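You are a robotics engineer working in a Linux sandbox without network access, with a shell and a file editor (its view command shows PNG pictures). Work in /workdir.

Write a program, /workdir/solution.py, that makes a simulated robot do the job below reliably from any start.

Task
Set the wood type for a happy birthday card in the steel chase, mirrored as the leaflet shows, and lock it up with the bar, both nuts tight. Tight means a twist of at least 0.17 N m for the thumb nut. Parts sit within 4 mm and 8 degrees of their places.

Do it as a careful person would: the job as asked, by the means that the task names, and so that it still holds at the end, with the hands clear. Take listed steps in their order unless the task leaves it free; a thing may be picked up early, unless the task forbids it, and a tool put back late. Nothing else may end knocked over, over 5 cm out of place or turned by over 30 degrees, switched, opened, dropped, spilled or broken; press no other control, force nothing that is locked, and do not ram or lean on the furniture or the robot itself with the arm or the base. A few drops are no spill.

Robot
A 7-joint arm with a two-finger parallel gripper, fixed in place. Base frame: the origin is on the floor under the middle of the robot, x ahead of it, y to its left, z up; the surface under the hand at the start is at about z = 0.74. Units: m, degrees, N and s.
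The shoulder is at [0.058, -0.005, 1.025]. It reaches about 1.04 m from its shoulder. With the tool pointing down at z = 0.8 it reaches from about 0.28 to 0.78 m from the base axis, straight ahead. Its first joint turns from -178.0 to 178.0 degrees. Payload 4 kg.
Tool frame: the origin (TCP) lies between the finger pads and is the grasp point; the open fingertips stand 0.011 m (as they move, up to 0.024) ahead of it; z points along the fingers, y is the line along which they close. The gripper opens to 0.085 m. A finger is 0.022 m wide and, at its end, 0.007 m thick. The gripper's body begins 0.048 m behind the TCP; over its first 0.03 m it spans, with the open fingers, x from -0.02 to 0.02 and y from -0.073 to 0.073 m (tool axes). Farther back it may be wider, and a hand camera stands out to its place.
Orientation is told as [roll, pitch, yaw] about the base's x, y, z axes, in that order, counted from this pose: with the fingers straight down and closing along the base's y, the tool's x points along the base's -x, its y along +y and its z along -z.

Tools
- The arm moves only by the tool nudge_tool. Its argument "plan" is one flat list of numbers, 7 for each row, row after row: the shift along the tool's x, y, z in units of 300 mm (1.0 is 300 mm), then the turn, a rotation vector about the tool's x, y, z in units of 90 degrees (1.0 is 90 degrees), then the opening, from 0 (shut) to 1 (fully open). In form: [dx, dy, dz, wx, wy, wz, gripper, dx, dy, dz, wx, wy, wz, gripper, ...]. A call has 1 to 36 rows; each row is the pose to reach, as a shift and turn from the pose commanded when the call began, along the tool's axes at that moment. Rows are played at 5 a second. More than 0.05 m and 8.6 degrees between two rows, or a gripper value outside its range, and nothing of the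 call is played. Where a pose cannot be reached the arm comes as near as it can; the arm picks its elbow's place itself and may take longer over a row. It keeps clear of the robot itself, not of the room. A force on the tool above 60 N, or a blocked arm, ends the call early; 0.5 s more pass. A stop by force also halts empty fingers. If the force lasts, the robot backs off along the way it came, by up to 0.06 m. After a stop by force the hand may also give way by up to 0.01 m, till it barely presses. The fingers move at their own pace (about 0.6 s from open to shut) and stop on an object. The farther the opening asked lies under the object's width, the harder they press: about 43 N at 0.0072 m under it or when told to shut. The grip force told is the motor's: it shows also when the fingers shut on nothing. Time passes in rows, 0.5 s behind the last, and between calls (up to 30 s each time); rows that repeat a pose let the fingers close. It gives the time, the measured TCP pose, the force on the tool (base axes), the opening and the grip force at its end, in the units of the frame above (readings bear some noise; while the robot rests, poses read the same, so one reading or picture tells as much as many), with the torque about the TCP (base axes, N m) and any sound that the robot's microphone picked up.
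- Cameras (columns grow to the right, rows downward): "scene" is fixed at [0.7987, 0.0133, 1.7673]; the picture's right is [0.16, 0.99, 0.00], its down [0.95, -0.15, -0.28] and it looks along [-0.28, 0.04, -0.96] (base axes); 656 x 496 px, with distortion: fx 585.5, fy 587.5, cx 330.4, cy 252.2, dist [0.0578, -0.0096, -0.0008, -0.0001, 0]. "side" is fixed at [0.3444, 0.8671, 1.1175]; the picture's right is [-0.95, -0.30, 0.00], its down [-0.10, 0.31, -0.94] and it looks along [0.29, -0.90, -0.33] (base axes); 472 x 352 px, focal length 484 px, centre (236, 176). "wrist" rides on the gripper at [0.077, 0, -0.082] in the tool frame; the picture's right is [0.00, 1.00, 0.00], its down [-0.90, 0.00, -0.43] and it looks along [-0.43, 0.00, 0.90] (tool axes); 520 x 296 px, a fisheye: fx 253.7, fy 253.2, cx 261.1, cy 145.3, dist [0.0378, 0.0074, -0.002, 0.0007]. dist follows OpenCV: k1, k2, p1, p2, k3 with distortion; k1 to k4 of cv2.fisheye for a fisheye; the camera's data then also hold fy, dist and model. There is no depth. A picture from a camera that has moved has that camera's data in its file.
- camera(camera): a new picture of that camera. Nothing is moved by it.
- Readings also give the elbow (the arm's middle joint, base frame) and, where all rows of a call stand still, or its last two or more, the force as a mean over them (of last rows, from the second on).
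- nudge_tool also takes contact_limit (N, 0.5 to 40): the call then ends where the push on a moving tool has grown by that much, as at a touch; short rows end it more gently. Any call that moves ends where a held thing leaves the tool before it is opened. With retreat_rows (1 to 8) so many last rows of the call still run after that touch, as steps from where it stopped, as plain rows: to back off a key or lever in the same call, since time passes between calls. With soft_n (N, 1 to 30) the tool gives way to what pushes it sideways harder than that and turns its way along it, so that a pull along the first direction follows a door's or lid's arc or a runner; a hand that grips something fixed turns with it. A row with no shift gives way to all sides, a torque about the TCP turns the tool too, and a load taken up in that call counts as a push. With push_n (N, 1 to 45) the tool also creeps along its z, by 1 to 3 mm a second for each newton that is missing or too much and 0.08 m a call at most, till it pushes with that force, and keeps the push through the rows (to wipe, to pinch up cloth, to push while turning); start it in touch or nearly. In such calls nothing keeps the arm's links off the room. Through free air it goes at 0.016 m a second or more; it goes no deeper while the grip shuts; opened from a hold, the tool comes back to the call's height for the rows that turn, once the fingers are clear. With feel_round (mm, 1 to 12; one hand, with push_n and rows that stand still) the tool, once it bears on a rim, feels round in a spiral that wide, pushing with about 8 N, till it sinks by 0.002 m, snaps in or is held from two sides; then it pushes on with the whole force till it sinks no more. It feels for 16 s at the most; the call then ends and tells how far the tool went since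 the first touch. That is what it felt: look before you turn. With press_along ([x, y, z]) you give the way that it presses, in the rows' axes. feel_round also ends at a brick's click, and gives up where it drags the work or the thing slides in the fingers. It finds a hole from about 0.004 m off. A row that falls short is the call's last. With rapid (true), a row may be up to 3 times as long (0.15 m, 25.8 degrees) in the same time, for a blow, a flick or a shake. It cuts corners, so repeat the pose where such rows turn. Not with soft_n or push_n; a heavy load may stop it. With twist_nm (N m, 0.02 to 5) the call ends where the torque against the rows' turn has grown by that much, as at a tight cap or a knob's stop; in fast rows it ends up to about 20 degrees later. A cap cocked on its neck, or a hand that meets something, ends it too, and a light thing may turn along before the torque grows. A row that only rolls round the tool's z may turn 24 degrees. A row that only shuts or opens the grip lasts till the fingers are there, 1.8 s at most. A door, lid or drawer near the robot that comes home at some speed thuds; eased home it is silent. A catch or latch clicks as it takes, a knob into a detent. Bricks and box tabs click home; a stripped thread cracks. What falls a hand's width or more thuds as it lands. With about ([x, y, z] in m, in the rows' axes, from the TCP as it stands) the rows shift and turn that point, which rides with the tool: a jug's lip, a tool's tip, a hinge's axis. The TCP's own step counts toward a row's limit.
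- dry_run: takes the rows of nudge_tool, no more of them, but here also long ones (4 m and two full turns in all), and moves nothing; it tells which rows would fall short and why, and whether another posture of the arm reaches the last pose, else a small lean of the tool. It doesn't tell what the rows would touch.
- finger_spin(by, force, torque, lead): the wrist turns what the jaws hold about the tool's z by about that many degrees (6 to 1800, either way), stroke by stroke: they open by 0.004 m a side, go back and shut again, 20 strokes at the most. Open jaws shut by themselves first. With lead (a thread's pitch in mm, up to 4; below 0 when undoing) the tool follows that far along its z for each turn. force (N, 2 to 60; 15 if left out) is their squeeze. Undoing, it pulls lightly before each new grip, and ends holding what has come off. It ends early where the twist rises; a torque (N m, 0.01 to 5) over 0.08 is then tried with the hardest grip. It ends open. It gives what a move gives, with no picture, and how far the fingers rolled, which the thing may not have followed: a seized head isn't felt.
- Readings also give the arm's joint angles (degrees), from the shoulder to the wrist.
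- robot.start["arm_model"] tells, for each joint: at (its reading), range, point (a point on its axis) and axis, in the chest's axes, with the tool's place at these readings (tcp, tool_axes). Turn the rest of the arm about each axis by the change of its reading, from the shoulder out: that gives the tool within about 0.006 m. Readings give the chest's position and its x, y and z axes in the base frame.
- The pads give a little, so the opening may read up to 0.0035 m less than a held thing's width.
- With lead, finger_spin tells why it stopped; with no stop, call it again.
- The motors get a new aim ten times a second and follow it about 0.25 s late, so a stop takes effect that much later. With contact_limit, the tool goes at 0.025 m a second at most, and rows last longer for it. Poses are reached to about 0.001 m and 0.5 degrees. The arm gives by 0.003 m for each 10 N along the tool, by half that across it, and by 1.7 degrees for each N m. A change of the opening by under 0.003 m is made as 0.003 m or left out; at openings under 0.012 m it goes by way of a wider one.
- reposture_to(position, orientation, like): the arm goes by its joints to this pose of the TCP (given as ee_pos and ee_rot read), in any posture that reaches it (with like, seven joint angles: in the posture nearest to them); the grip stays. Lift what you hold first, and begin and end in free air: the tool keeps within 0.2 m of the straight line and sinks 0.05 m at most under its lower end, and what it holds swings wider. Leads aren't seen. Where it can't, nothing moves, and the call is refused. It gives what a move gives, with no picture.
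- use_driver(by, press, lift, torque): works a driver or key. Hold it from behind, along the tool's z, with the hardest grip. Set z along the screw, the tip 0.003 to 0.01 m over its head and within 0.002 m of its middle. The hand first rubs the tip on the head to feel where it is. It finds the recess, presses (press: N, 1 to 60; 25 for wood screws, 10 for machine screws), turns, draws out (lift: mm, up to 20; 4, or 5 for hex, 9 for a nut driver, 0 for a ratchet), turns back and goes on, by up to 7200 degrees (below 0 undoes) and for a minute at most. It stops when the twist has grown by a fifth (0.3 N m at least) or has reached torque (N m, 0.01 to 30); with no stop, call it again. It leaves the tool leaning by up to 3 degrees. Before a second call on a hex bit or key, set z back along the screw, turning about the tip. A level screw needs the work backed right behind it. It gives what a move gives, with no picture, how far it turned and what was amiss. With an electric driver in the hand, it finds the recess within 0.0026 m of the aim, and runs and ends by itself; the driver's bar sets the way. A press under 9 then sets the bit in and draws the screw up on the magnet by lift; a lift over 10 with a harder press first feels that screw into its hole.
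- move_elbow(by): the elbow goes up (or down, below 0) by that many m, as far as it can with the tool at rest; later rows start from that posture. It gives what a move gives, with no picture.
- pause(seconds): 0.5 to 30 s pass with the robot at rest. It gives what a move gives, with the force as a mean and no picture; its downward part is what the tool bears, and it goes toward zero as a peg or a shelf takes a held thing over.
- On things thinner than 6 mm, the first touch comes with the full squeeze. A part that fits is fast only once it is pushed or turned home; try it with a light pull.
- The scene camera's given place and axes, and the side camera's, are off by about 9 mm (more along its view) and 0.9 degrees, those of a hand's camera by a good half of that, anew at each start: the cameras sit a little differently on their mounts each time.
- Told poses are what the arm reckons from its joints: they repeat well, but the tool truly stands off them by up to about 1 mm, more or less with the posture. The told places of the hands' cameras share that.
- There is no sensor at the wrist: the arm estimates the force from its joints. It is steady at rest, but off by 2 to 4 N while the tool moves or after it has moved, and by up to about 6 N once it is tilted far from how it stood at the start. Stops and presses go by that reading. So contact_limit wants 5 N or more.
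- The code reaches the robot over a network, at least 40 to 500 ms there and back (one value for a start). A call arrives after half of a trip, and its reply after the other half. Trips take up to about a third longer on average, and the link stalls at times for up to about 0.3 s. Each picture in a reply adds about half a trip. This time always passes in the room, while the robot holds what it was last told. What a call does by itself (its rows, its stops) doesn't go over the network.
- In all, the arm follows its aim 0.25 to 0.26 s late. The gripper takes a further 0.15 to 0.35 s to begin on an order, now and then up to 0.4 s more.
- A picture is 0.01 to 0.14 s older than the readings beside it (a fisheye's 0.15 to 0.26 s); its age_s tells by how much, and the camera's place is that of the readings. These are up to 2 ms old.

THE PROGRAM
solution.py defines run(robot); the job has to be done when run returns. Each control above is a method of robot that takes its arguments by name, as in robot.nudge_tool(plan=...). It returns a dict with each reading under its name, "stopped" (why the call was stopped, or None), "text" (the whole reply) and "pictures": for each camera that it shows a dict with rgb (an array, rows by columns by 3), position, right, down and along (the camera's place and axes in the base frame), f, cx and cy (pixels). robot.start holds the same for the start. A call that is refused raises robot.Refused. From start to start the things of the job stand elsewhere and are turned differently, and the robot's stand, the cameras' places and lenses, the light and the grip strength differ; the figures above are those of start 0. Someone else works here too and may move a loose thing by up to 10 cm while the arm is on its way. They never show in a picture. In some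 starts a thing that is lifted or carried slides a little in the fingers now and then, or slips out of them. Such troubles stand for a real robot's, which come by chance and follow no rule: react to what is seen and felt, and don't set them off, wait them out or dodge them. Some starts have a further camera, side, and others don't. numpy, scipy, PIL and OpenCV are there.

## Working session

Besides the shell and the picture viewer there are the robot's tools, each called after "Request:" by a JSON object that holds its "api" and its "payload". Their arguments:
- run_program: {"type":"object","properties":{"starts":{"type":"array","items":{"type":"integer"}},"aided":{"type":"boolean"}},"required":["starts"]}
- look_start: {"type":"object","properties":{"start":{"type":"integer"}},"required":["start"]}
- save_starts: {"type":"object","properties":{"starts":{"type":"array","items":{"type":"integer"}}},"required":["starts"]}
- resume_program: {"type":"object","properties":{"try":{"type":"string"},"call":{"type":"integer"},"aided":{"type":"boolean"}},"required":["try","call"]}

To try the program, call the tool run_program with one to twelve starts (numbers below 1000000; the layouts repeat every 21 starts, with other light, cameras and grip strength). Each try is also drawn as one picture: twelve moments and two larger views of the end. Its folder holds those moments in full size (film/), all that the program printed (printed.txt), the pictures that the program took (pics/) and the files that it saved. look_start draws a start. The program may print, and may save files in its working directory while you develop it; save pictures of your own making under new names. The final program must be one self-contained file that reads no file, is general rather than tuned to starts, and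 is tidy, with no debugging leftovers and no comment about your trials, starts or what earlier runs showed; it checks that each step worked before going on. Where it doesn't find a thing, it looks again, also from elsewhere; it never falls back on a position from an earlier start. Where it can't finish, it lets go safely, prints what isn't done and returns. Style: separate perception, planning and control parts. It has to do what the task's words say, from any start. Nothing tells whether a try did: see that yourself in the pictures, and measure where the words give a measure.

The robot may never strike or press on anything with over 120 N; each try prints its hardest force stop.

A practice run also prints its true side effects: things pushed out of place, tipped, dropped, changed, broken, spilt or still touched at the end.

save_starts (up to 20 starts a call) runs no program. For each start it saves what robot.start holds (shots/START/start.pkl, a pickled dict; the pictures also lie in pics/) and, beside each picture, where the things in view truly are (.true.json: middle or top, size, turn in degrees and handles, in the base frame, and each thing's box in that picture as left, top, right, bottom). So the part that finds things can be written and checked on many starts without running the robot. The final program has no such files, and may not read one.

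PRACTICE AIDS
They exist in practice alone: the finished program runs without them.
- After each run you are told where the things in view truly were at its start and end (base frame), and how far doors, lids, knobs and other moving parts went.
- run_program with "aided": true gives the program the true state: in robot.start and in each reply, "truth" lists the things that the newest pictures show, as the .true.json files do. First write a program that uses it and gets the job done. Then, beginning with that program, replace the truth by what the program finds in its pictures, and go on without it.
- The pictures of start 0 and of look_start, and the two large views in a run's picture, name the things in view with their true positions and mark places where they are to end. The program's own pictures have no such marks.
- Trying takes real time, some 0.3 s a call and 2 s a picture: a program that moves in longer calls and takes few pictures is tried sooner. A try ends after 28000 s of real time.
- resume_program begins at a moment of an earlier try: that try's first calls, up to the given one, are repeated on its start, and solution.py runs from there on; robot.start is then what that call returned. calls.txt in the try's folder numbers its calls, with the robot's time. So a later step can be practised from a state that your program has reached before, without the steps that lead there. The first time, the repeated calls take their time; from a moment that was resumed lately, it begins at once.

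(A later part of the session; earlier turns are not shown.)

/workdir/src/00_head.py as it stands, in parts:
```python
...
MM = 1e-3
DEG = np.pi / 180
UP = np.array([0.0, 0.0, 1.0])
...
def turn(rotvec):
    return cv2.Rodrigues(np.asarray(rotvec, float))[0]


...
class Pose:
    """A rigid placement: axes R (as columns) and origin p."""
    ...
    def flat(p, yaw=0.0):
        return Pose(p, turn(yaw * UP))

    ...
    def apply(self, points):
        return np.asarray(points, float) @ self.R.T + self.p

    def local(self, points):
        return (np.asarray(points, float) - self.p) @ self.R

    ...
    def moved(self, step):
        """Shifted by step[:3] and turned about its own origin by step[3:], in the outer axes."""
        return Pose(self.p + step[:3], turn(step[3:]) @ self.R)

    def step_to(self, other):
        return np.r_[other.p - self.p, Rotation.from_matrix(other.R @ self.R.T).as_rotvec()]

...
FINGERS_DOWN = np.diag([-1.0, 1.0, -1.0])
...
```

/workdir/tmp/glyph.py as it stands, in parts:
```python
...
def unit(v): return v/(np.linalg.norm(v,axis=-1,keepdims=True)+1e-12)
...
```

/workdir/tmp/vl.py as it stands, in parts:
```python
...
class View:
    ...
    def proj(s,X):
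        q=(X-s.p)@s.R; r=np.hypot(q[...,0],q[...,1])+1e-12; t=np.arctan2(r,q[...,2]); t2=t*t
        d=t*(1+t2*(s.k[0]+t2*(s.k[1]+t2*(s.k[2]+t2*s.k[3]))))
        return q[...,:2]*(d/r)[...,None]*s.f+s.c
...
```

```bash
cd /workdir; cat > tmp/t.py <<'E'
import pickle,numpy as np,sys
sys.path.insert(0,'tmp')
from vl import *
np.set_printoptions(precision=2,suppress=True,linewidth=200)
# pixel positions in the fused picture (col,row) per start: mat, tray, board, red, bar, nut, nut2, plate, wall, leaflet
pts={22:dict(mat=(270,330),tray=(410,228),board=(305,160),red=(232,175),bar=(230,137),nut=(205,164),nut2=(347,150),plate=(285,245),wall=(285,207),leaf=(225,100),teal=(8,215)),
29:dict(mat=(970-650,320),tray=(1140-650,140),board=(1005-650,138),red=(920-650,155),bar=(940-650,111),nut=(916-650,139),nut2=(1031-650,137),plate=(965-650,240),wall=(962-650,202),leaf=(885-650,76),teal=(690-650,180)),
30:dict(mat=(420,300),tray=(238,150),board=(390,135),red=(297,130),bar=(380,109),nut=(280,148),nut2=(411,147),plate=(345,250),wall=(318,223),leaf=(310,80),teal=(60,180)),
32:dict(mat=(1000-650,300),tray=(1095-650,175),board=(980-650,135),red=(925-650,141),bar=(890-650,113),nut=(865-650,148),nut2=(998-650,156),plate=(910-650,240),wall=(874-650,240),leaf=(830-650,85),teal=(655-650,190)),
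33:dict(mat=(320,320),tray=(495,165),board=(378,145),red=(333,172),bar=(262,130),nut=(269,161),nut2=(405,151),plate=(320,245),wall=(320,204),leaf=(260,100),teal=(40,215)),
39:dict(mat=(1000-650,60),tray=(890-650,145),board=(950-650,235),red=(998-650,206),bar=(990-650,241),nut=(944-650,207),nut2=(1058-650,207),plate=(1000-650,135),wall=(1000-650,174),leaf=(930-650,268),teal=(1280-650,160))}
res={}
for s in pts:
    log=pickle.load(open(f'runs/009_start{s}/log.pkl','rb')); V=[View(l[1]['pictures']['wrist']) for l in log]
    al=np.concatenate([v.rgb[:170].reshape(-1,3) for v in V]).astype(float); al=al[(al[:,0]>1.25*al[:,1])&(al[:,0]>50)]
    tab=np.median(al,0); print(s,'table',tab,len(al))
    for k,(c,r) in pts[s].items():
        X=np.array([1-r*0.002,0.65-c*0.002,0.755]); o=[]
        for v in V:
            u=v.proj(X); d=X-v.p
            if 3<u[0]<516 and 3<u[1]<260 and not(u[1]>175 and (u[0]<172 or u[0]>338)): o.append((d[2]/np.linalg.norm(d),v.rgb[int(u[1]+.5),int(u[0]+.5)]/tab*[180,110,62]))
        o.sort(key=lambda a:a[0]); res.setdefault(k,[]).append(' '.join('%d,%d,%d'%tuple(a[1]) for a in o[:2]))
for k in res: print(k,' | '.join(res[k]))
E
python tmp/t.py
```

```text
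22 table [192. 117.  66.] 394685
29 table [185. 110.  64.] 388211
30 table [183. 115.  69.] 322122
32 table [141.  84.  48.] 423470
33 table [128.  80.  47.] 365119
39 table [208. 126.  71.] 346055
mat 93,135,104 100,146,110 | 88,130,97 | 95,133,98 96,134,99 | 91,137,102 | 123,185,150 | 102,144,110 101,144,109
tray 238,177,110 239,195,121 | 248,195,125 231,172,100 | 225,208,154 229,223,169 | 229,175,107 247,195,136 | 239,180,110 236,178,108 | 220,209,146 220,201,140
board 239,186,119 238,220,155 | 248,226,163 248,211,137 | 228,199,140 225,192,127 | 266,217,155 274,212,136 | 264,209,135 254,200,126 | 219,202,139 220,222,185
red 194,91,78 209,92,77 | 213,91,71 212,90,74 | 208,97,79 212,103,87 | 224,103,87 208,100,87 | 230,112,100 226,94,80 | 220,109,96 192,85,72
bar 126,113,100 111,100,93 | 140,123,108 147,132,114 | 128,114,100 101,89,80 | 153,140,127 105,99,90 | 122,115,108 120,118,116 | 133,122,114 150,138,130
nut 239,239,174 239,170,54 | 248,255,204 210,163,67 | 225,208,114 170,121,41 | 303,301,257 206,144,47 | 261,180,52 213,154,77 | 220,221,221 182,120,35
nut2 239,239,217 151,101,29 | 248,254,181 159,106,29 | 225,169,62 240,235,214 | 187,136,46 164,111,31 | 219,148,46 270,231,137 | 220,222,219 168,116,41
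plate 239,239,237 153,139,124 | 238,242,231 185,172,157 | 237,233,219 206,189,168 | 289,292,288 224,205,188 | 327,292,250 161,140,120 | 192,168,150 220,221,222
wall 92,85,79 171,153,136 | 115,105,94 237,239,225 | 151,135,120 92,84,76 | 111,104,96 100,96,89 | 153,134,118 258,250,238 | 138,124,116 113,104,97
leaf 239,226,205 239,239,227 | 248,235,195 232,217,179 | 226,222,202 231,226,201 | 296,272,229 265,242,204 | 334,327,303 355,347,323 | 220,210,181 220,210,183
teal 63,94,89 200,172,139 | 98,154,136 96,151,132 | 116,175,157 98,149,134 | 86,141,130 56,85,77 | 82,132,117 68,110,94 | 126,197,189 89,138,131
```

```bash
cd /workdir; cat > tmp/t.py <<'E'
import pickle,numpy as np,cv2
log=pickle.load(open('runs/004_start0/log.pkl','rb'))
g=lambda i:log[i][1]['pictures']['wrist']['rgb'][:,:,::-1]
l3=pickle.load(open('runs/003_start0/log.pkl','rb'))
print([(i,l[0]) for i,l in enumerate(l3)])
h=lambda i:l3[i][1]['pictures']['wrist']['rgb'][:,:,::-1]
ims=[g(23),g(27),g(32),g(35),g(39),g(44)]+[h(i) for i in (-1,-2,-3)]
cv2.imwrite('tmp/a.png',np.vstack([np.hstack(ims[i:i+3]) for i in (0,3,6)]))
E
python tmp/t.py
```

```text
[(0, 'chase'), (1, 'chase2'), (2, 'stud'), (3, 'pin'), (4, 'bar'), (5, 'bar2'), (6, 'trayL'), (7, 'trayL2'), (8, 'trayR'), (9, 'trayR2'), (10, 'leaf'), (11, 'leaf2'), (12, 'leaf3'), (13, 'leaf4'), (14, 'leaf5'), (15, 'side')]
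```

View /workdir/tmp/a.png

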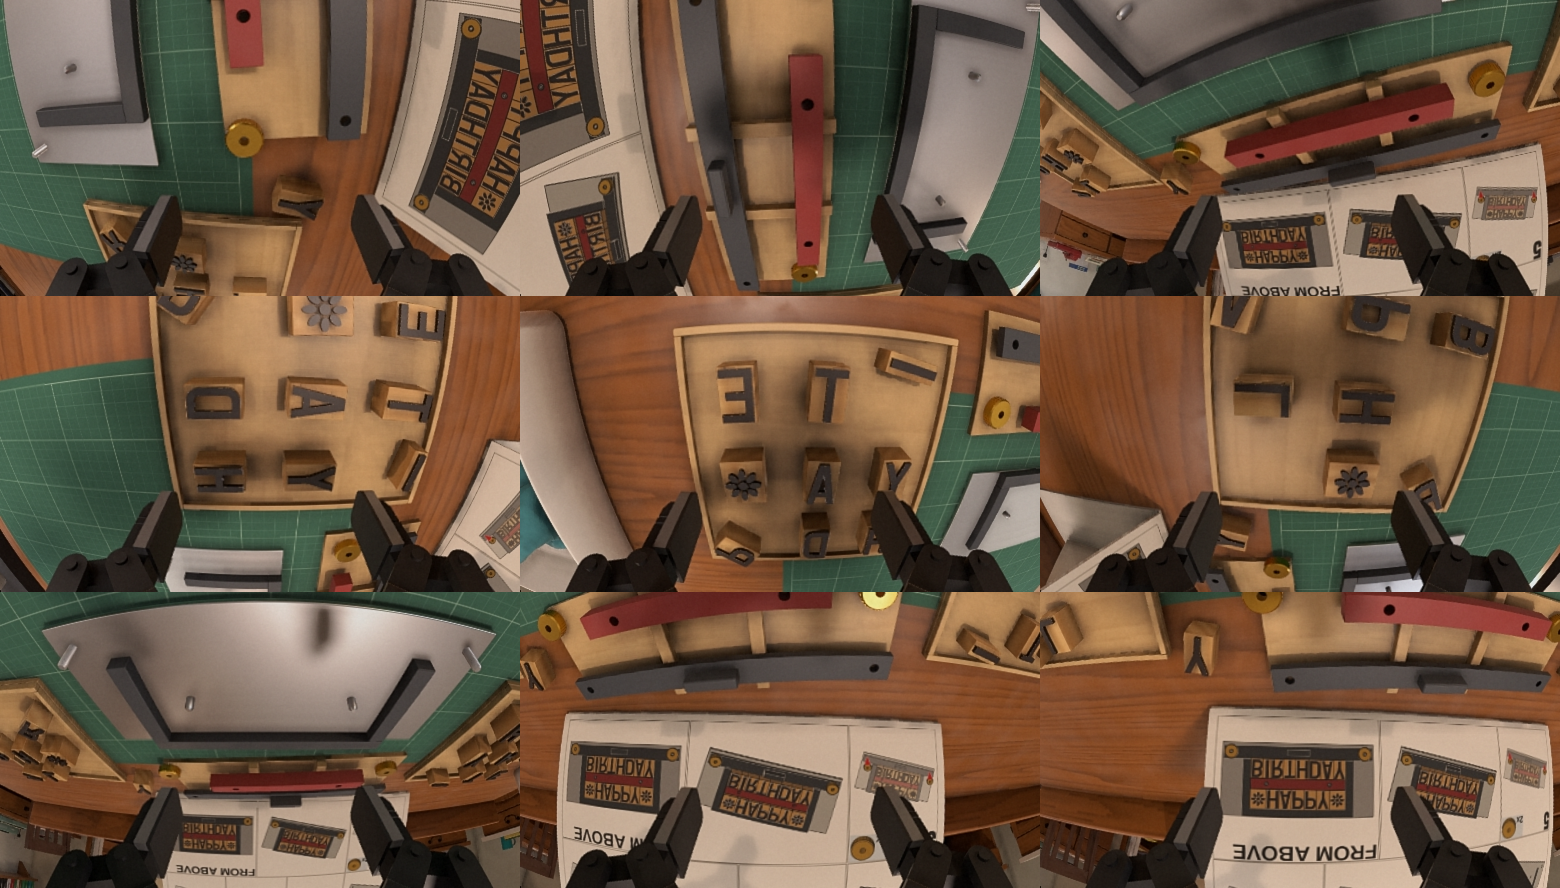

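```bash
cd /workdir; cat > src/10_shapes.py <<'E'


# =============================================================================
# The things of the job (sizes in mm, origin in the middle of the foot)
# =============================================================================

def box(x, y, z):
    """Lower and upper corner from three ranges; a single number is a range about zero."""
    return np.array([(-r, r) if np.isscalar(r) else r for r in (x, y, z)], float).T


def oval(a, b, x=0.0, y=0.0, corners=20):
    t = np.arange(corners) * 2 * np.pi / corners
    return np.c_[x + a * np.cos(t), y + b * np.sin(t)]


def box_distance(points, boxes):
    """Signed distance of each point from the nearest box."""
    out = np.maximum(boxes[:, 0] - points[:, None], points[:, None] - boxes[:, 1])
    return (np.linalg.norm(np.maximum(out, 0), axis=2) + np.minimum(out.max(2), 0)).min(1)


class Shape:
    """A rigid body: its solid boxes, and points along the edges that show in a picture.

    `boxes` are solid and show their edges, `fill` is only solid, `lines` (outline, height) only show.
    """

    def __init__(self, name, boxes=(), fill=(), lines=(), spacing=4.0, tint=None):
        self.name, self.tint = name, tint
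        self.boxes = np.array([*boxes, *fill]) * MM
        self.low, self.high = self.boxes[:, 0].min(0), self.boxes[:, 1].max(0)
        self.middle = (self.low + self.high) / 2
        self.radius = np.linalg.norm(self.high - self.middle)
        edges = [edge for corners in boxes for edge in self._box_edges(corners, np.array(boxes), spacing)]
        for outline, height in lines:
            corners = np.c_[outline, np.full(len(outline), height)]
            for a, b in zip(corners, np.roll(corners, -1, 0)):
                edges += [(point, unit(b - a)) for point in self._along(a, b, spacing)]
        self.points = np.array([point for point, _ in edges]).reshape(-1, 3) * MM
        self.tangents = np.array([tangent for _, tangent in edges]).reshape(-1, 3)

    @staticmethod
    def _along(a, b, spacing):
        count = max(1, round(np.linalg.norm(b - a) / spacing))
        return a + (b - a) * ((np.arange(count) + 0.5) / count)[:, None]

    def _box_edges(self, corners, boxes, spacing):
        """The edges of one box, without those that lie flush in a face of the whole body."""
        for axis in range(3):
            tangent, u, v = np.roll(np.eye(3), -axis, 0)
            for a, b in itertools.product(corners, corners):
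                start = a * u + b * v
                points = self._along(start + corners[0] * tangent, start + corners[1] * tangent, spacing)
                solid = sum(box_distance(points + 0.2 * (i * u + j * v), boxes) < 0 for i in (-1, 1) for j in (-1, 1))
                yield from ((point, tangent) for point in points[solid % 2 == 1])


@dataclass(eq=False)
class Thing:
    shape: Shape
    pose: Pose

    @property
    def middle(self):
        return self.pose.apply(self.shape.middle)

    def distance(self, points):
        return box_distance(self.pose.local(points), self.shape.boxes)


def rounded(*corners):
    """An outline from corners (x, y), or (x, y, radius) where they are round."""
    points = []
    for i, (x, y, *radius) in enumerate(corners):
        corner = np.array([x, y], float)
        if radius:
            a, b = (unit(corners[k % len(corners)][:2] - corner) * radius[0] for k in (i - 1, i + 1))
            points += [corner + a * (1 - np.sin(t)) + b * (1 - np.cos(t)) for t in np.linspace(0, np.pi / 2, 5)]
        else:
            points.append(corner)
    return np.array(points)


def mirrored(*half):
    return rounded(*half, *[(-x, y) for x, y in half[::-1] if x])


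def glyph_outlines(w=9.3, h=15.5, s=4.8):
    """The raised faces as seen from above, so in mirror writing: half width, half height, stroke."""
    return {
        "H": [mirrored((w - s, s / 2), (w - s, h), (w, h), (w, -h), (w - s, -h), (w - s, -s / 2))],
        "A": [mirrored((3.5, h), (w, -h), (4.4, -h), (3.3, -9.5)), mirrored((0, 7.3), (2.4, -5.3))],
        "Y": [mirrored((0, 4.5), (4.5, h), (w, h), (s / 2, -1.7), (s / 2, -h))],
        "T": [mirrored((w, h), (w, h - s), (s / 2, h - s), (s / 2, -h))],
        "I": [mirrored((2.8, h), (2.8, -h))],
        "L": [rounded((w, h), (w, -h), (-w, -h), (-w, s - h), (w - s, s - h), (w - s, h))],
        "E": [rounded((w, h), (w, -h), (-w, -h), (-w, s - h), (w - s, s - h), (w - s, -s / 2), (-6.4, -s / 2),
                      (-6.4, s / 2), (w - s, s / 2), (w - s, h - s), (-w, h - s), (-w, h))],
        "D": [rounded((w, h), (w, -h), (-w, -h, 8), (-w, h, 8)),
              rounded((w - s, h - s), (w - s, s - h), (s - w, s - h, 3.2), (s - w, h - s, 3.2))],
        "P": [rounded((w, h), (w, -h), (w - s, -h), (w - s, -4), (-w, -4, 8), (-w, h, 8)),
              rounded((w - s, h - s), (w - s, 0.8), (s - w, 0.8, 3.2), (s - w, h - s, 3.2))],
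        "R": [rounded((w, h), (w, -h), (w - s, -h), (w - s, -2.7), (0, -2.7), (-4.3, -h), (-w, -h), (-4.7, -1.9),
                      (-8, 0.6), (-w, 5), (-w, h, 8)),
              rounded((w - s, h - s), (w - s, 2.1), (s - w, 2.1, 3.2), (s - w, h - s, 3.2))],
        "B": [rounded((w, h), (w, -h), (-w, -h, 7), (-w, -3.5), (-8.4, -0.5), (-6.3, 1.6), (-7.8, 3.8), (-8.2, 6),
                      (-8.2, h, 7)),
              rounded((w - s, h - s), (w - s, 3.4), (-3.4, 3.4, 2.5), (-3.4, h - s, 2.5)),
              rounded((w - s, -1.4), (w - s, s - h), (s - w, s - h, 2.5), (s - w, -1.4, 2.5))],
        "*": [oval(3, 3, corners=8)]
             + [oval(4.1, 2.4, 8, corners=10) @ turn(k * 45 * DEG * UP)[:2, :2] for k in range(8)],
    }


class Block(Shape):
    """A piece of wood type."""

    LENGTH, BODY, HEIGHT = 34.0, 20.3, 23.3

    def __init__(self, name, outlines):
        self.width = {"I": 13.0, "*": 28.0}.get(name, 21.5)
        self.outlines, self.reversible = outlines, name in "HI*"
        relief = box(*np.vstack(outlines).max(0), (self.BODY, self.HEIGHT))
        super().__init__(name, [box(self.width / 2, self.LENGTH / 2, (0, self.BODY))], [relief],
                         [(outline, self.HEIGHT) for outline in outlines], spacing=2.5, tint="wood")


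BLOCKS = {name: Block(name, outlines) for name, outlines in glyph_outlines().items()}
E
cat > src/20_view.py <<'E'


# =============================================================================
# Perception: the hand's camera
# =============================================================================

class Camera:
    """What all pictures share: how the camera truly sits on its mount, and its colour balance."""

    def __init__(self):
        self.mount = Pose()
        self.gain = np.ones(3, np.float32)


class View:
    """One picture of the hand's fisheye camera, with the things that ride on the hand."""

    def __init__(self, picture, hand, camera, riders=()):
        self.camera, self.riders, self.hand = camera, list(riders), hand
        self.rgb = picture["rgb"]
        self.focal = np.array([picture["f"], picture["fy"]])
        self.centre = np.array([picture["cx"], picture["cy"]])
        self.bend = np.r_[picture["dist"][::-1], 1]
        u, _, vt = np.linalg.svd(np.stack([picture[axis] for axis in ("right", "down", "along")], 1))
        self.told = Pose(hand.p + u @ vt @ CAMERA_IN_HAND.R.T @ CAMERA_IN_HAND.p, u @ vt)

    @property
    def eye(self):
        return self.told @ self.camera.mount

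    def project(self, points):
        q = self.eye.local(points)
        off_axis = np.hypot(q[..., 0], q[..., 1]) + 1e-12
        angle = np.minimum(np.arctan2(off_axis, q[..., 2]), 1.6)
        return q[..., :2] * (angle * np.polyval(self.bend, angle ** 2) / off_axis)[..., None] * self.focal + self.centre

    def sample(self, pixels):
        """Balanced colours at an array of pixel places."""
        grid = pixels.reshape(len(pixels), -1, 2).astype(np.float32)
        colours = cv2.remap(self.rgb.astype(np.float32), grid, None, cv2.INTER_CUBIC, borderMode=cv2.BORDER_REPLICATE)
        return colours.reshape(*pixels.shape[:-1], 3) * self.camera.gain

    def shows(self, points, things=()):
        """Which points are in the picture, and hidden neither by the hand nor by the things."""
        pixels = self.project(points)
        seen = np.all((pixels > 4) & (pixels < np.array(self.rgb.shape[1::-1]) - 5), 1)
        for thing in [*self.riders, *things]:
            start = thing.pose.local(points[seen])[:, None]
            way = thing.pose.local(self.eye.p) - start + 1e-9
            a = (thing.shape.boxes[:, 0] + 0.1 * MM - start) / way
            b = (thing.shape.boxes[:, 1] - 0.1 * MM - start) / way
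            enter, leave = np.minimum(a, b).max(2), np.maximum(a, b).min(2)
            seen[seen] = ~np.any((leave > np.maximum(enter, 0)) & (enter < 1), 1)
        return seen

    def find_edges(self, points, tangents, span):
        """The strongest edge within `span` pixels across each edge point: normal, offset, contrast."""
        pixels = self.project(points)
        along = unit(self.project(points + 0.1 * MM * tangents) - pixels)
        across = along[:, ::-1] * [-1, 1]
        steps = np.arange(-span - 1, span + 1.01, 0.5)
        strips = self.sample(pixels[:, None, None] + np.array([-1, 0, 1])[:, None, None] * along[:, None, None]
                             + steps[:, None] * across[:, None, None])
        slope = np.linalg.norm((strips[:, :, 2:] - strips[:, :, :-2]).mean(1), axis=2)
        skew = np.linalg.norm(strips[:, 2, 2:-2] - strips[:, 0, 2:-2], axis=2) / 2
        before, here, after, steps = slope[:, :-2], slope[:, 1:-1], slope[:, 2:], steps[2:-2]
        contrast = np.where((here >= before) & (here >= after), np.maximum(here - skew, 0), 0)
        best = np.arange(len(points)), np.argmax(np.sqrt(contrast) * (1 - 0.5 * (steps / span) ** 2), 1)
        curve = np.minimum(before[best] - 2 * here[best] + after[best], -1e-6)
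        return across, steps[best[1]] + np.clip((before[best] - after[best]) / (4 * curve), -0.5, 0.5), contrast[best]


# =============================================================================
# Perception: fitting a shape's edges to pictures
# =============================================================================

def near(thing, things, margin=0.03):
    return [other for other in things if other is not thing
            and np.linalg.norm(other.middle - thing.middle) < other.shape.radius + thing.shape.radius + margin]


def match_edges(thing, view, scene, span):
    """For the thing's visible edge points: where they are, the offset of the picture's edge in pixels,
    how that offset changes as the point moves, and how clear the edge is (0 to 1)."""
    points = thing.pose.apply(thing.shape.points)
    seen = view.shows(points, [thing, *scene])
    points, tangents = points[seen], thing.shape.tangents[seen] @ thing.pose.R.T
    if not len(points):
        return points, np.zeros(0), points, np.zeros(0)
    across, offset, contrast = view.find_edges(points, tangents, span)
    pixels = view.project(points + np.r_[np.zeros((1, 3)), 0.1 * MM * np.eye(3)][:, None])
    gradient = ((pixels[1:] - pixels[0]) * across).sum(2).T / (0.1 * MM)
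    return points, offset, gradient, contrast ** 2 / (contrast ** 2 + 10 ** 2)


def robust_solve(J, offset, weight, stiffness, drift, scale):
    """The step that best explains the offsets, outliers aside, against a spring back along `drift`."""
    step = np.zeros(J.shape[1])
    for width in scale * np.array([4, 3, 2, 1.5, 1, 1, 1]):
        w = weight / (1 + ((offset - J @ step) / width) ** 2) / 0.7 ** 2
        step = np.linalg.solve((J.T * w) @ J + stiffness, (J.T * w) @ offset - stiffness @ drift)
    return step


def fit(thing, views, scene, spread, spans=(5, 3, 2, 1.5), axes=np.eye(3)):
    """The thing moved so that its edges lie on those in the pictures.

    `spread` tells how far it may be from where it is given: shifts and turns along `axes`.
    """
    scene, start = near(thing, scene), thing.pose
    frame = np.kron(np.eye(2), axes)
    stiffness = np.eye(6 + 3 * len(views)) / (0.15 * MM) ** 2
    stiffness[:6, :6] = frame @ np.diag(np.asarray(spread, float) ** -2) @ frame.T
    for span in spans:
        rows = []
        for i, view in enumerate(views):
            points, offset, gradient, clarity = match_edges(thing, view, scene, span)
            J = np.zeros((len(points), len(stiffness)))
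            J[:, :6] = np.c_[gradient, np.cross(points - thing.pose.p, gradient)]
            J[:, 6 + 3 * i:9 + 3 * i] = gradient
            rows.append((J, offset, clarity))
        drift = np.r_[start.step_to(thing.pose), np.zeros(3 * len(views))]
        step = robust_solve(*map(np.concatenate, zip(*rows)), stiffness, drift, max(0.35, span / 5))
        thing = Thing(thing.shape, thing.pose.moved(step[:6]))
    return thing


def support(thing, views, scene):
    """The share of the thing's visible edges that the pictures bear out; low if little of it is in sight."""
    matches = [match_edges(thing, view, near(thing, scene), 2) for view in views]
    hits = np.concatenate([clarity * np.exp(-(offset / 1.2) ** 4) for _, offset, _, clarity in matches])
    return hits.sum() / max(len(hits), 0.15 * len(thing.shape.points))
E
cat > src/05_hand.py <<'E'
E
cat > src/15_hand.py <<'E'


# =============================================================================
# The hand and the arm
# =============================================================================

MAX_OPENING = 0.085
PAD_HALF_WIDTH = 0.011
CAMERA_IN_HAND = Pose([0.077, 0, -0.08165], turn([0, -25.48 * DEG, 0]) @ turn(90 * DEG * UP))


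def fingertip(opening):
    """How far the fingertips stand ahead of the TCP."""
    return np.sqrt(0.0567 ** 2 - (opening / 2 - 0.0055) ** 2) - 0.032


def finger_boxes(opening):
    """Pads, their backing and the links of both fingers, in mm."""
    gap, tip = opening / 2 / MM, fingertip(opening) / MM
    one = [box(11, (gap, gap + 7), (tip - 38, tip)),
           box(11, (gap + 7, gap + 13), (tip - 38, tip - 8)),
           box(14, (gap + 2, gap + 22), (tip - 50, tip - 28)),
           box(20, (max(gap - 14, 0), gap + 31), (-60, tip - 44))]
    return one + [np.sort(corners * [1, -1, 1], 0) for corners in one]


PALM_BOXES = [box(20, 73, (-78, -48)), box(38, 64, (-145, -78))]
WRIST_BOXES = [box((38, 100), 22, (-125, -70)), box(55, 55, (-350, -145))]
E
cat > tmp/dev.py <<'E'
import glob,pickle,sys,time
for f in sorted(glob.glob('/workdir/src/*.py')): exec(compile(open(f).read(),f,'exec'))
np.set_printoptions(precision=2,suppress=True,linewidth=200)
def handof(r): return Pose(r['ee_pos'],Rotation.from_euler('xyz',r['ee_rot'],degrees=True).as_matrix()@FINGERS_DOWN)
def mkview(r,m,cam):
    h=handof(m); return View(r['pictures']['wrist'],h,cam,[Thing(Shape('hand',fill=finger_boxes(m['opening'])+PALM_BOXES),h)])
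def drawv(v,things,S=2,scene=()):
    im=cv2.resize(v.rgb[:,:,::-1],None,fx=S,fy=S,interpolation=cv2.INTER_CUBIC)
    for t in things:
        P=t.pose.apply(t.shape.points); P=P[v.shows(P,[t,*scene])]
        for u in v.project(P): cv2.circle(im,tuple(np.round(((u+0.5)*S-0.5)*16).astype(int)),12,(255,255,0),-1,cv2.LINE_AA,4)
    return im
def mont(ims,n,name='/workdir/tmp/a.png'):
    ims=list(ims); ims+=[ims[0]*0]*(-len(ims)%n); cv2.imwrite(name,np.vstack([np.hstack(ims[i:i+n]) for i in range(0,len(ims),n)]))
def parfit(make,par,pose,views,spans=(6,4,3,2,1.5),free=(0,1,5)):
    par=np.array(par,float)
    for span in spans:
        th=Thing(make(*par),pose); rows=[]
        D=[]
        for k in range(len(par)):
            s2=make(*(par+1e-3*np.eye(len(par))[k]))
            from scipy.spatial import cKDTree
            d,i=cKDTree(s2.points).query(th.shape.points); D.append(np.where(d[:,None]<1e-5,(s2.points[i]-th.shape.points)/1e-3,0)@pose.R.T)
        for v in views:
            seen=v.shows(pose.apply(th.shape.points),[th])
            p,o,g,c=match_edges(th,v,[],span)
            rows.append((np.c_[np.c_[g,np.cross(p-pose.p,g)][:,free],np.array([(d[seen]*g).sum(1) for d in D]).T],o,c))
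        n=len(free)+len(par); st=robust_solve(*map(np.concatenate,zip(*rows)),np.diag([1.]*len(free)+[0.05]*len(par)),np.zeros(n),max(.35,span/5))
        s6=np.zeros(6); s6[list(free)]=st[:len(free)]; pose=pose.moved(s6); par=par+st[len(free):]
    th=Thing(make(*par),pose); print(par,pose.p*1e3,round(pose.yaw/DEG,2),round(support(th,views,[]),2)); return th
E
cat > tmp/t.py <<'E'
exec(open('/workdir/tmp/dev.py').read())
he=np.load('tmp/chasefit.npy')[:6]; cam=Camera(); cam.mount=Pose(he[3:6],turn(he[:3]))
log=pickle.load(open('runs/004_start0/log.pkl','rb')); V=[mkview(l[1],l[2],cam) for l in log]
def tray(a,b,h,t,f): return Shape('tray',[box(a,b,(0,f)),box(a,(b-t,b),(f,h)),box(a,(-b,t-b),(f,h)),box((a-t,a),b-t,(f,h)),box((-a,t-a),b-t,(f,h))],spacing=8.01)
T=parfit(tray,[92,100,15,4,5],Pose.flat([0.650,0.325,0.74],-90*DEG),V[35:41])
T2=parfit(tray,[92,100,15,4,5],Pose.flat([0.650,-0.228,0.74],-94*DEG),V[41:47])
def board(a,b,h,x,w,rh,l): return Shape('board',[box(a,b,(0,h)),box((x-w,x+w),l,(h,rh)),box((-x-w,-x+w),l,(h,rh))],spacing=6.01)
B=parfit(board,[137,47,6,32,4,14,45],Pose.flat([0.713,0.058,0.74],-90*DEG),V[23:35])
ims=[drawv(V[39],[T],1.5),drawv(V[44],[T2],1.5),drawv(V[27],[B],1.5),drawv(V[32],[B],1.5)]
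# hand mask
for i in (39,52):
    v=V[i]; im=drawv(v,[],1.5); h=Shape('h',finger_boxes(log[i][2]['opening'])+PALM_BOXES,spacing=1.5); v.riders=[]
    ims.append(drawv(v,[Thing(h,v.hand)],1.5))
mont(ims,2)
E
rm src/05_hand.py; python tmp/t.py
```

```text
[92.32 99.72 10.74  4.61 10.73] [650.18 325.28 740.  ] -90.01 0.94
[90.19 97.16 10.15 -0.03  5.68] [ 647.27 -230.02  740.  ] -94.16 0.67
[139.46  44.74   3.77  31.27   3.8   13.    41.54] [714.32  60.2  740.  ] -89.19 0.17
```

View /workdir/tmp/a.png

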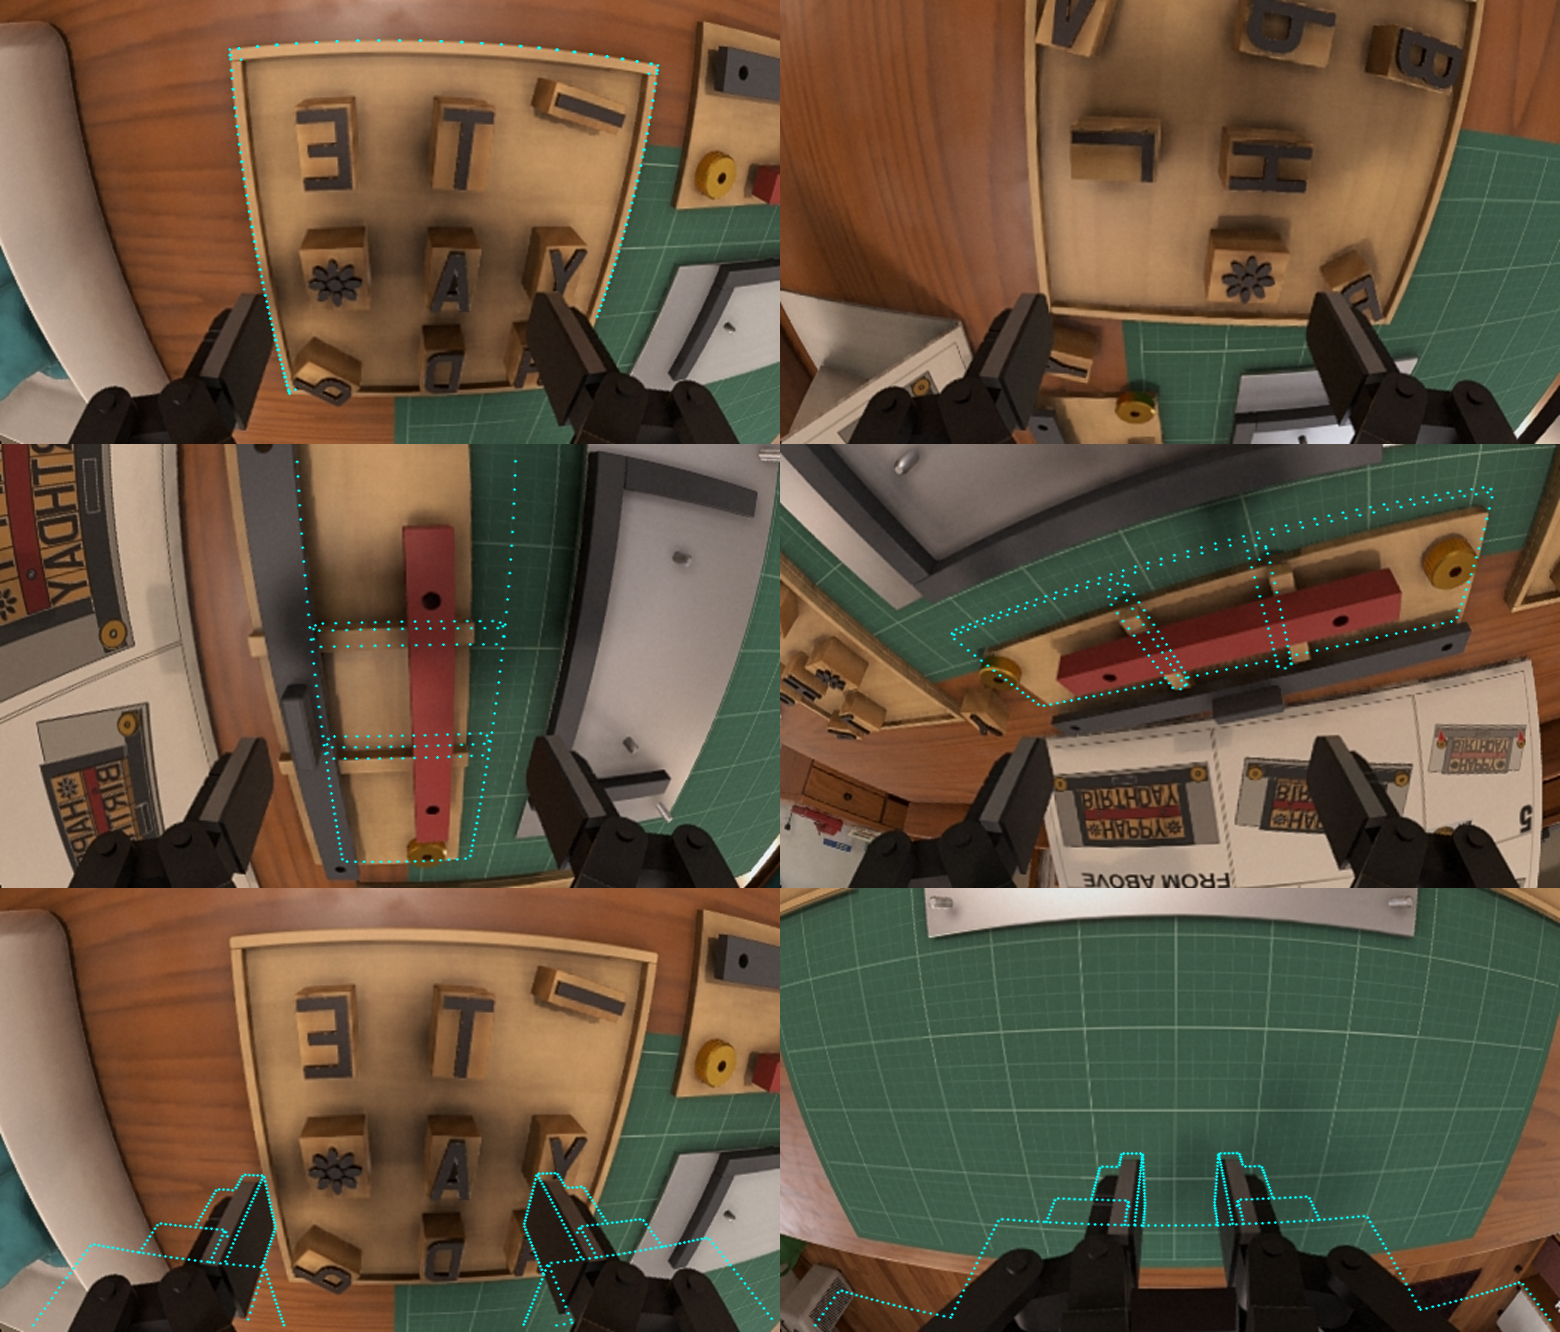

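```bash
cd /workdir; cat > tmp/t.py <<'E'
exec(open('/workdir/tmp/dev.py').read())
he=np.load('tmp/chasefit.npy')[:6]; cam=Camera(); cam.mount=Pose(he[3:6],turn(he[:3]))
log=pickle.load(open('runs/004_start0/log.pkl','rb')); V=[mkview(l[1],l[2],cam) for l in log]
def tray(a,b,h,t,f=5): return Shape('tray',[box(a,b,(0,f)),box(a,(b-t,b),(f,h)),box(a,(-b,t-b),(f,h)),box((a-t,a),b-t,(f,h)),box((-a,t-a),b-t,(f,h))],spacing=8.01)
T=parfit(tray,[92.3,99.7,11,4.6],Pose.flat([0.650,0.325,0.74],-90*DEG),V[35:41],spans=(2,2,1.5))
T2=parfit(tray,[92.3,99.7,11,4.6],Pose.flat([0.647,-0.230,0.74],-94*DEG),V[41:47],spans=(3,2,2,1.5))
def board(a,b,h,x,w,rh,l): return Shape('board',[box(a,b,(0,h)),box((x-w,x+w),l,(h,rh)),box((-x-w,-x+w),l,(h,rh))],spacing=6.01)
B=parfit(board,[137,47,6,34,4,14,47],Pose.flat([0.731,0.060,0.74],-89.5*DEG),V[23:35],spans=(8,6,4,3,2,1.5))
ims=[drawv(V[27],[B],1.5),drawv(V[32],[B],1.5)]
l9=pickle.load(open('runs/009_start39/log.pkl','rb')); l8=pickle.load(open('runs/009_start30/log.pkl','rb'))
ims+=[cv2.resize(l[1]['pictures']['wrist']['rgb'][:,:,::-1],None,fx=1.5,fy=1.5) for l in (l9[0],l9[6],l8[5],l8[4])]
mont(ims,2)
E
python tmp/t.py
```

```text
[92.37 99.75 10.68  4.54] [650.15 325.31 740.  ] -90.02 0.87
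[90.45 97.84 10.18  0.29] [ 646.97 -230.55  740.  ] -94.34 0.84
[134.85  47.17   5.57  33.92   2.6    8.43  48.5 ] [732.03  64.83 740.  ] -86.65 0.43
```

View /workdir/tmp/a.png

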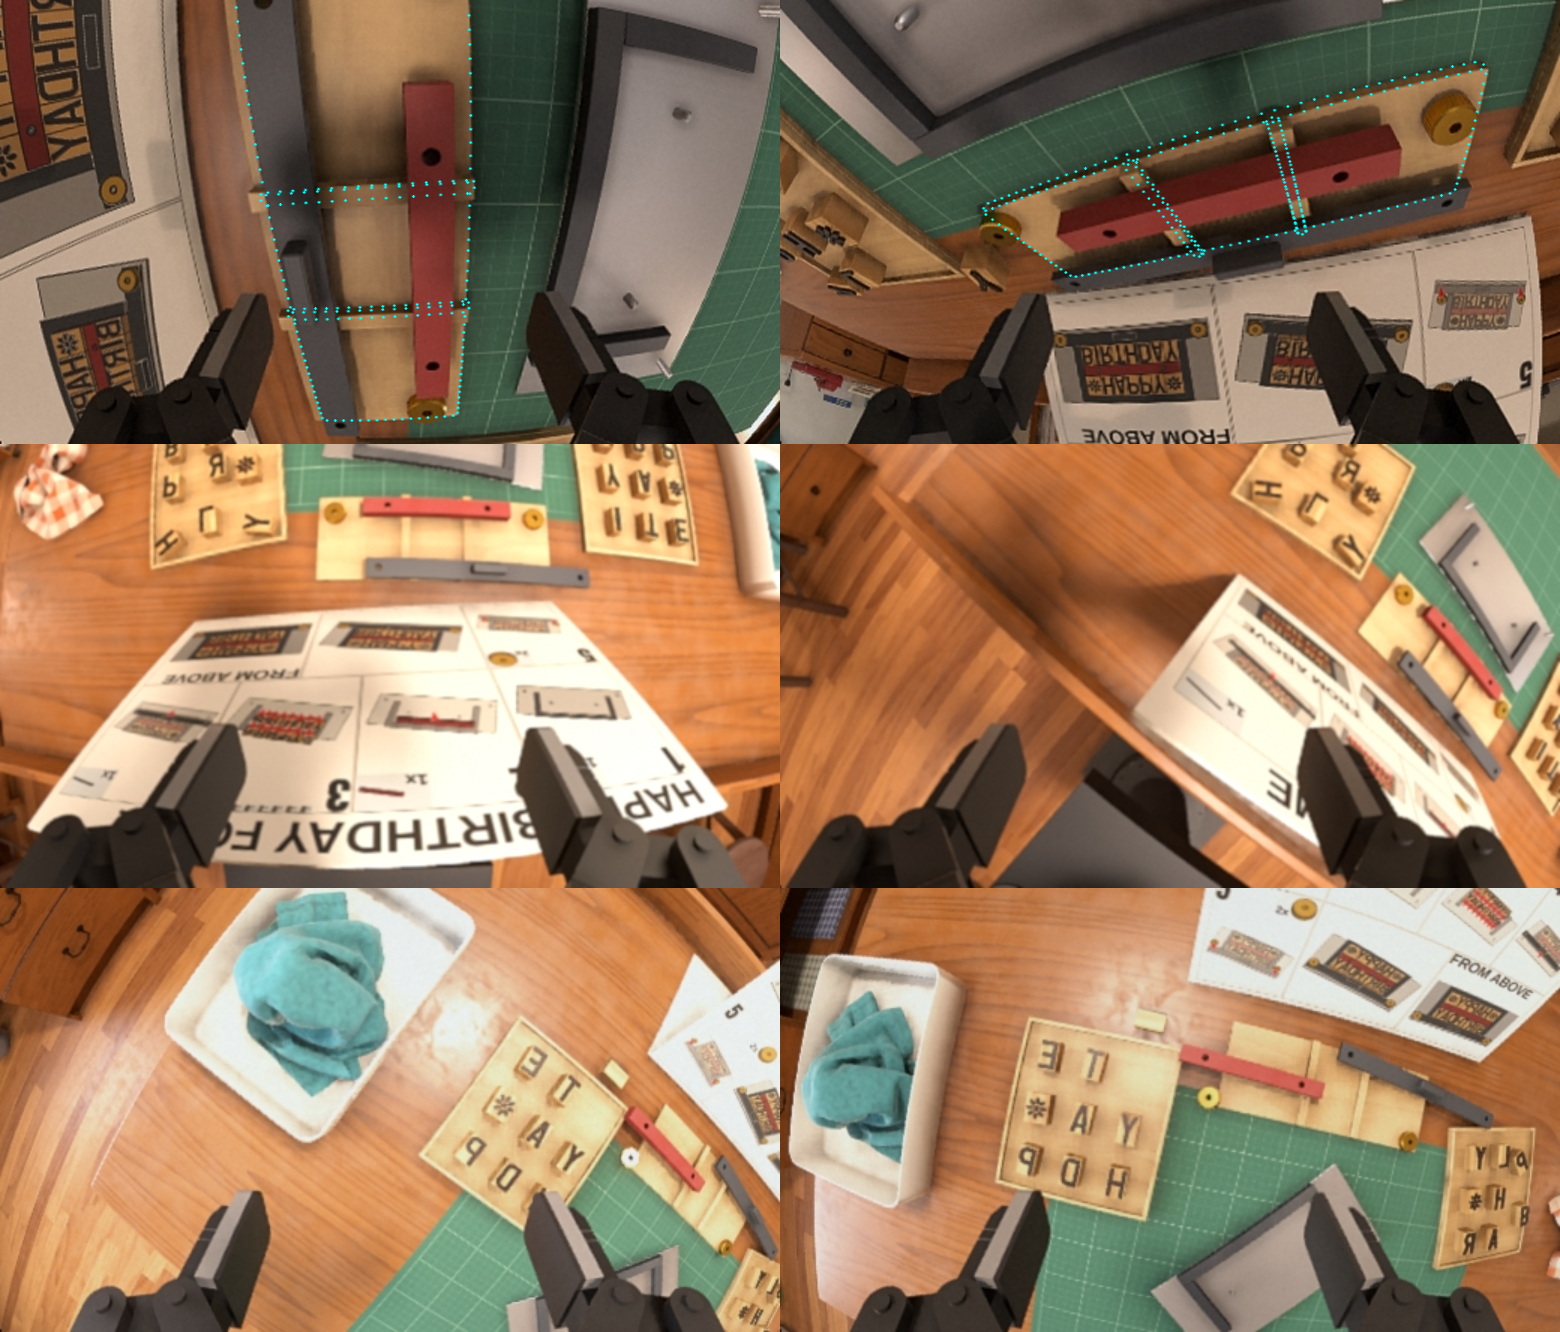

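```bash
cd /workdir; cat >> tmp/dev.py <<'E'
def tri(obs,x0=(0.6,0,0.8)):
    from scipy.optimize import least_squares
    r=least_squares(lambda X:np.concatenate([v.project(X)-u for v,u in obs]),x0); return r.x*1e3,r.fun
def onz(v,u,z):
    from scipy.optimize import least_squares
    return least_squares(lambda X:v.project(np.r_[X,z])-u,v.eye.p[:2]+0.01).x*1e3
E
cat > tmp/t.py <<'E'
exec(open('/workdir/tmp/dev.py').read())
cam=Camera()
A=[mkview(l[1],l[2],cam) for l in pickle.load(open('runs/009_start39/log.pkl','rb'))]; B=[mkview(l[1],l[2],cam) for l in pickle.load(open('runs/009_start30/log.pkl','rb'))]
print('leaf',tri([(A[0],(128,117.3)),(A[6],(306.7,87.3))]),tri([(A[0],(18,256)),(A[6],(235.3,182.7))]),onz(A[0],(128,117.3),.74),onz(A[0],(370,105.3),.74))
for z in (0.96,0.98,1.0): print(onz(A[0],(18,256),z),onz(A[0],(504.7,234),z))
print('tub',tri([(B[5],(208,170)),(B[4],(78,213))]),tri([(B[5],(108.7,89.3)),(B[4],(4.7,186.7))]),tri([(B[5],(317,22.7)),(B[4],(106.7,46.7))]))
he=np.load('tmp/chasefit.npy')[:6]; cam.mount=Pose(he[3:6],turn(he[:3]))
log=pickle.load(open('runs/004_start0/log.pkl','rb')); V=[mkview(l[1],l[2],cam) for l in log]
def board(a,b,h,x,w,rh,l): return Shape('board',[box(a,b,(0,h)),box((x-w,x+w),l,(h,rh)),box((-x-w,-x+w),l,(h,rh))],spacing=6.01)
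def bar(a,b,h,ra,rb,rh): return Shape('bar',[box(a,b,(0,h)),box(ra,rb,(h,rh))],lines=[(oval(3.45,3.45,x,corners=8),h) for x in (-119,119)],spacing=4.01)
def reg(a,b,h): return Shape('reg',[box(a,b,(0,h))],lines=[(oval(3.4,3.4,x,corners=8),h) for x in (-55,55)],spacing=4.01)
v=V[27]; p1=onz(v,(175,1),.76);p2=onz(v,(227,283),.76); print(p1,p2); d=p2-p1
Ba=parfit(bar,[132,11,6,20,5,19.5],Pose.flat([*(p1+p2)/2e3,0.754],np.arctan2(d[1],d[0])),V[23:35],spans=(5,3,2,1.5,1.5),free=range(6)); print(Ba.pose.R[2])
p1=onz(v,(287,104),.769);p2=onz(v,(288.5,244),.769); d=p2-p1
Re=parfit(reg,[82,9,15],Pose.flat([*(p1+p2)/2e3,0.754],np.arctan2(d[1],d[0])),V[23:35],spans=(5,3,2,1.5,1.5),free=range(6)); print(Re.pose.R[2])
for v in V[23:35]: v.riders+=[Ba,Re]
Bo=parfit(board,[135,48,6,35,4,14,47],Pose.flat([0.734,0.063,0.74],-87*DEG),V[23:35],spans=(8,6,4,3,2,1.5))
for v in V[23:35]: v.riders=v.riders[:1]
mont([drawv(V[i],[Bo,Ba,Re],1.5,[Ba,Re]) for i in (27,32,23,29)],2)
E
python tmp/t.py
```

```text
leaf (array([461.06, 234.6 , 758.43]), array([ 0.93,  2.03,  0.74, -1.97])) (array([ 309.18,  227.85, 1013.07]), array([ 1.24,  4.83,  1.12, -3.09])) [466.75 247.3 ] [ 487.13 -194.64]
[278.05 305.85] [ 310.65 -293.73]
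[291.66 276.55] [ 321.14 -265.68]
[305.26 247.25] [ 331.63 -237.62]
tub (array([503.08, 415.07, 811.37]), array([ 0.05, -0.23,  0.04,  0.28])) (array([505.31, 609.34, 830.21]), array([-0.53,  2.93, -0.98, -3.72])) (array([786.45, 417.81, 807.65]), array([ 0.72, -2.86,  1.11,  2.98]))
[769.56 -50.93] [755.5  185.98]
[132.06  10.76   6.72  19.21   4.73  20.36] [762.63  66.95 754.29] 93.24 0.62
[-0.   -0.01  1.  ]
[81.87  8.92 14.87] [704.81  63.39 754.17] 93.32 0.71
[-0.   -0.01  1.  ]
[134.79  47.06   5.73  34.99   4.67  13.57  47.08] [731.9   64.82 740.  ] -86.65 0.67
```

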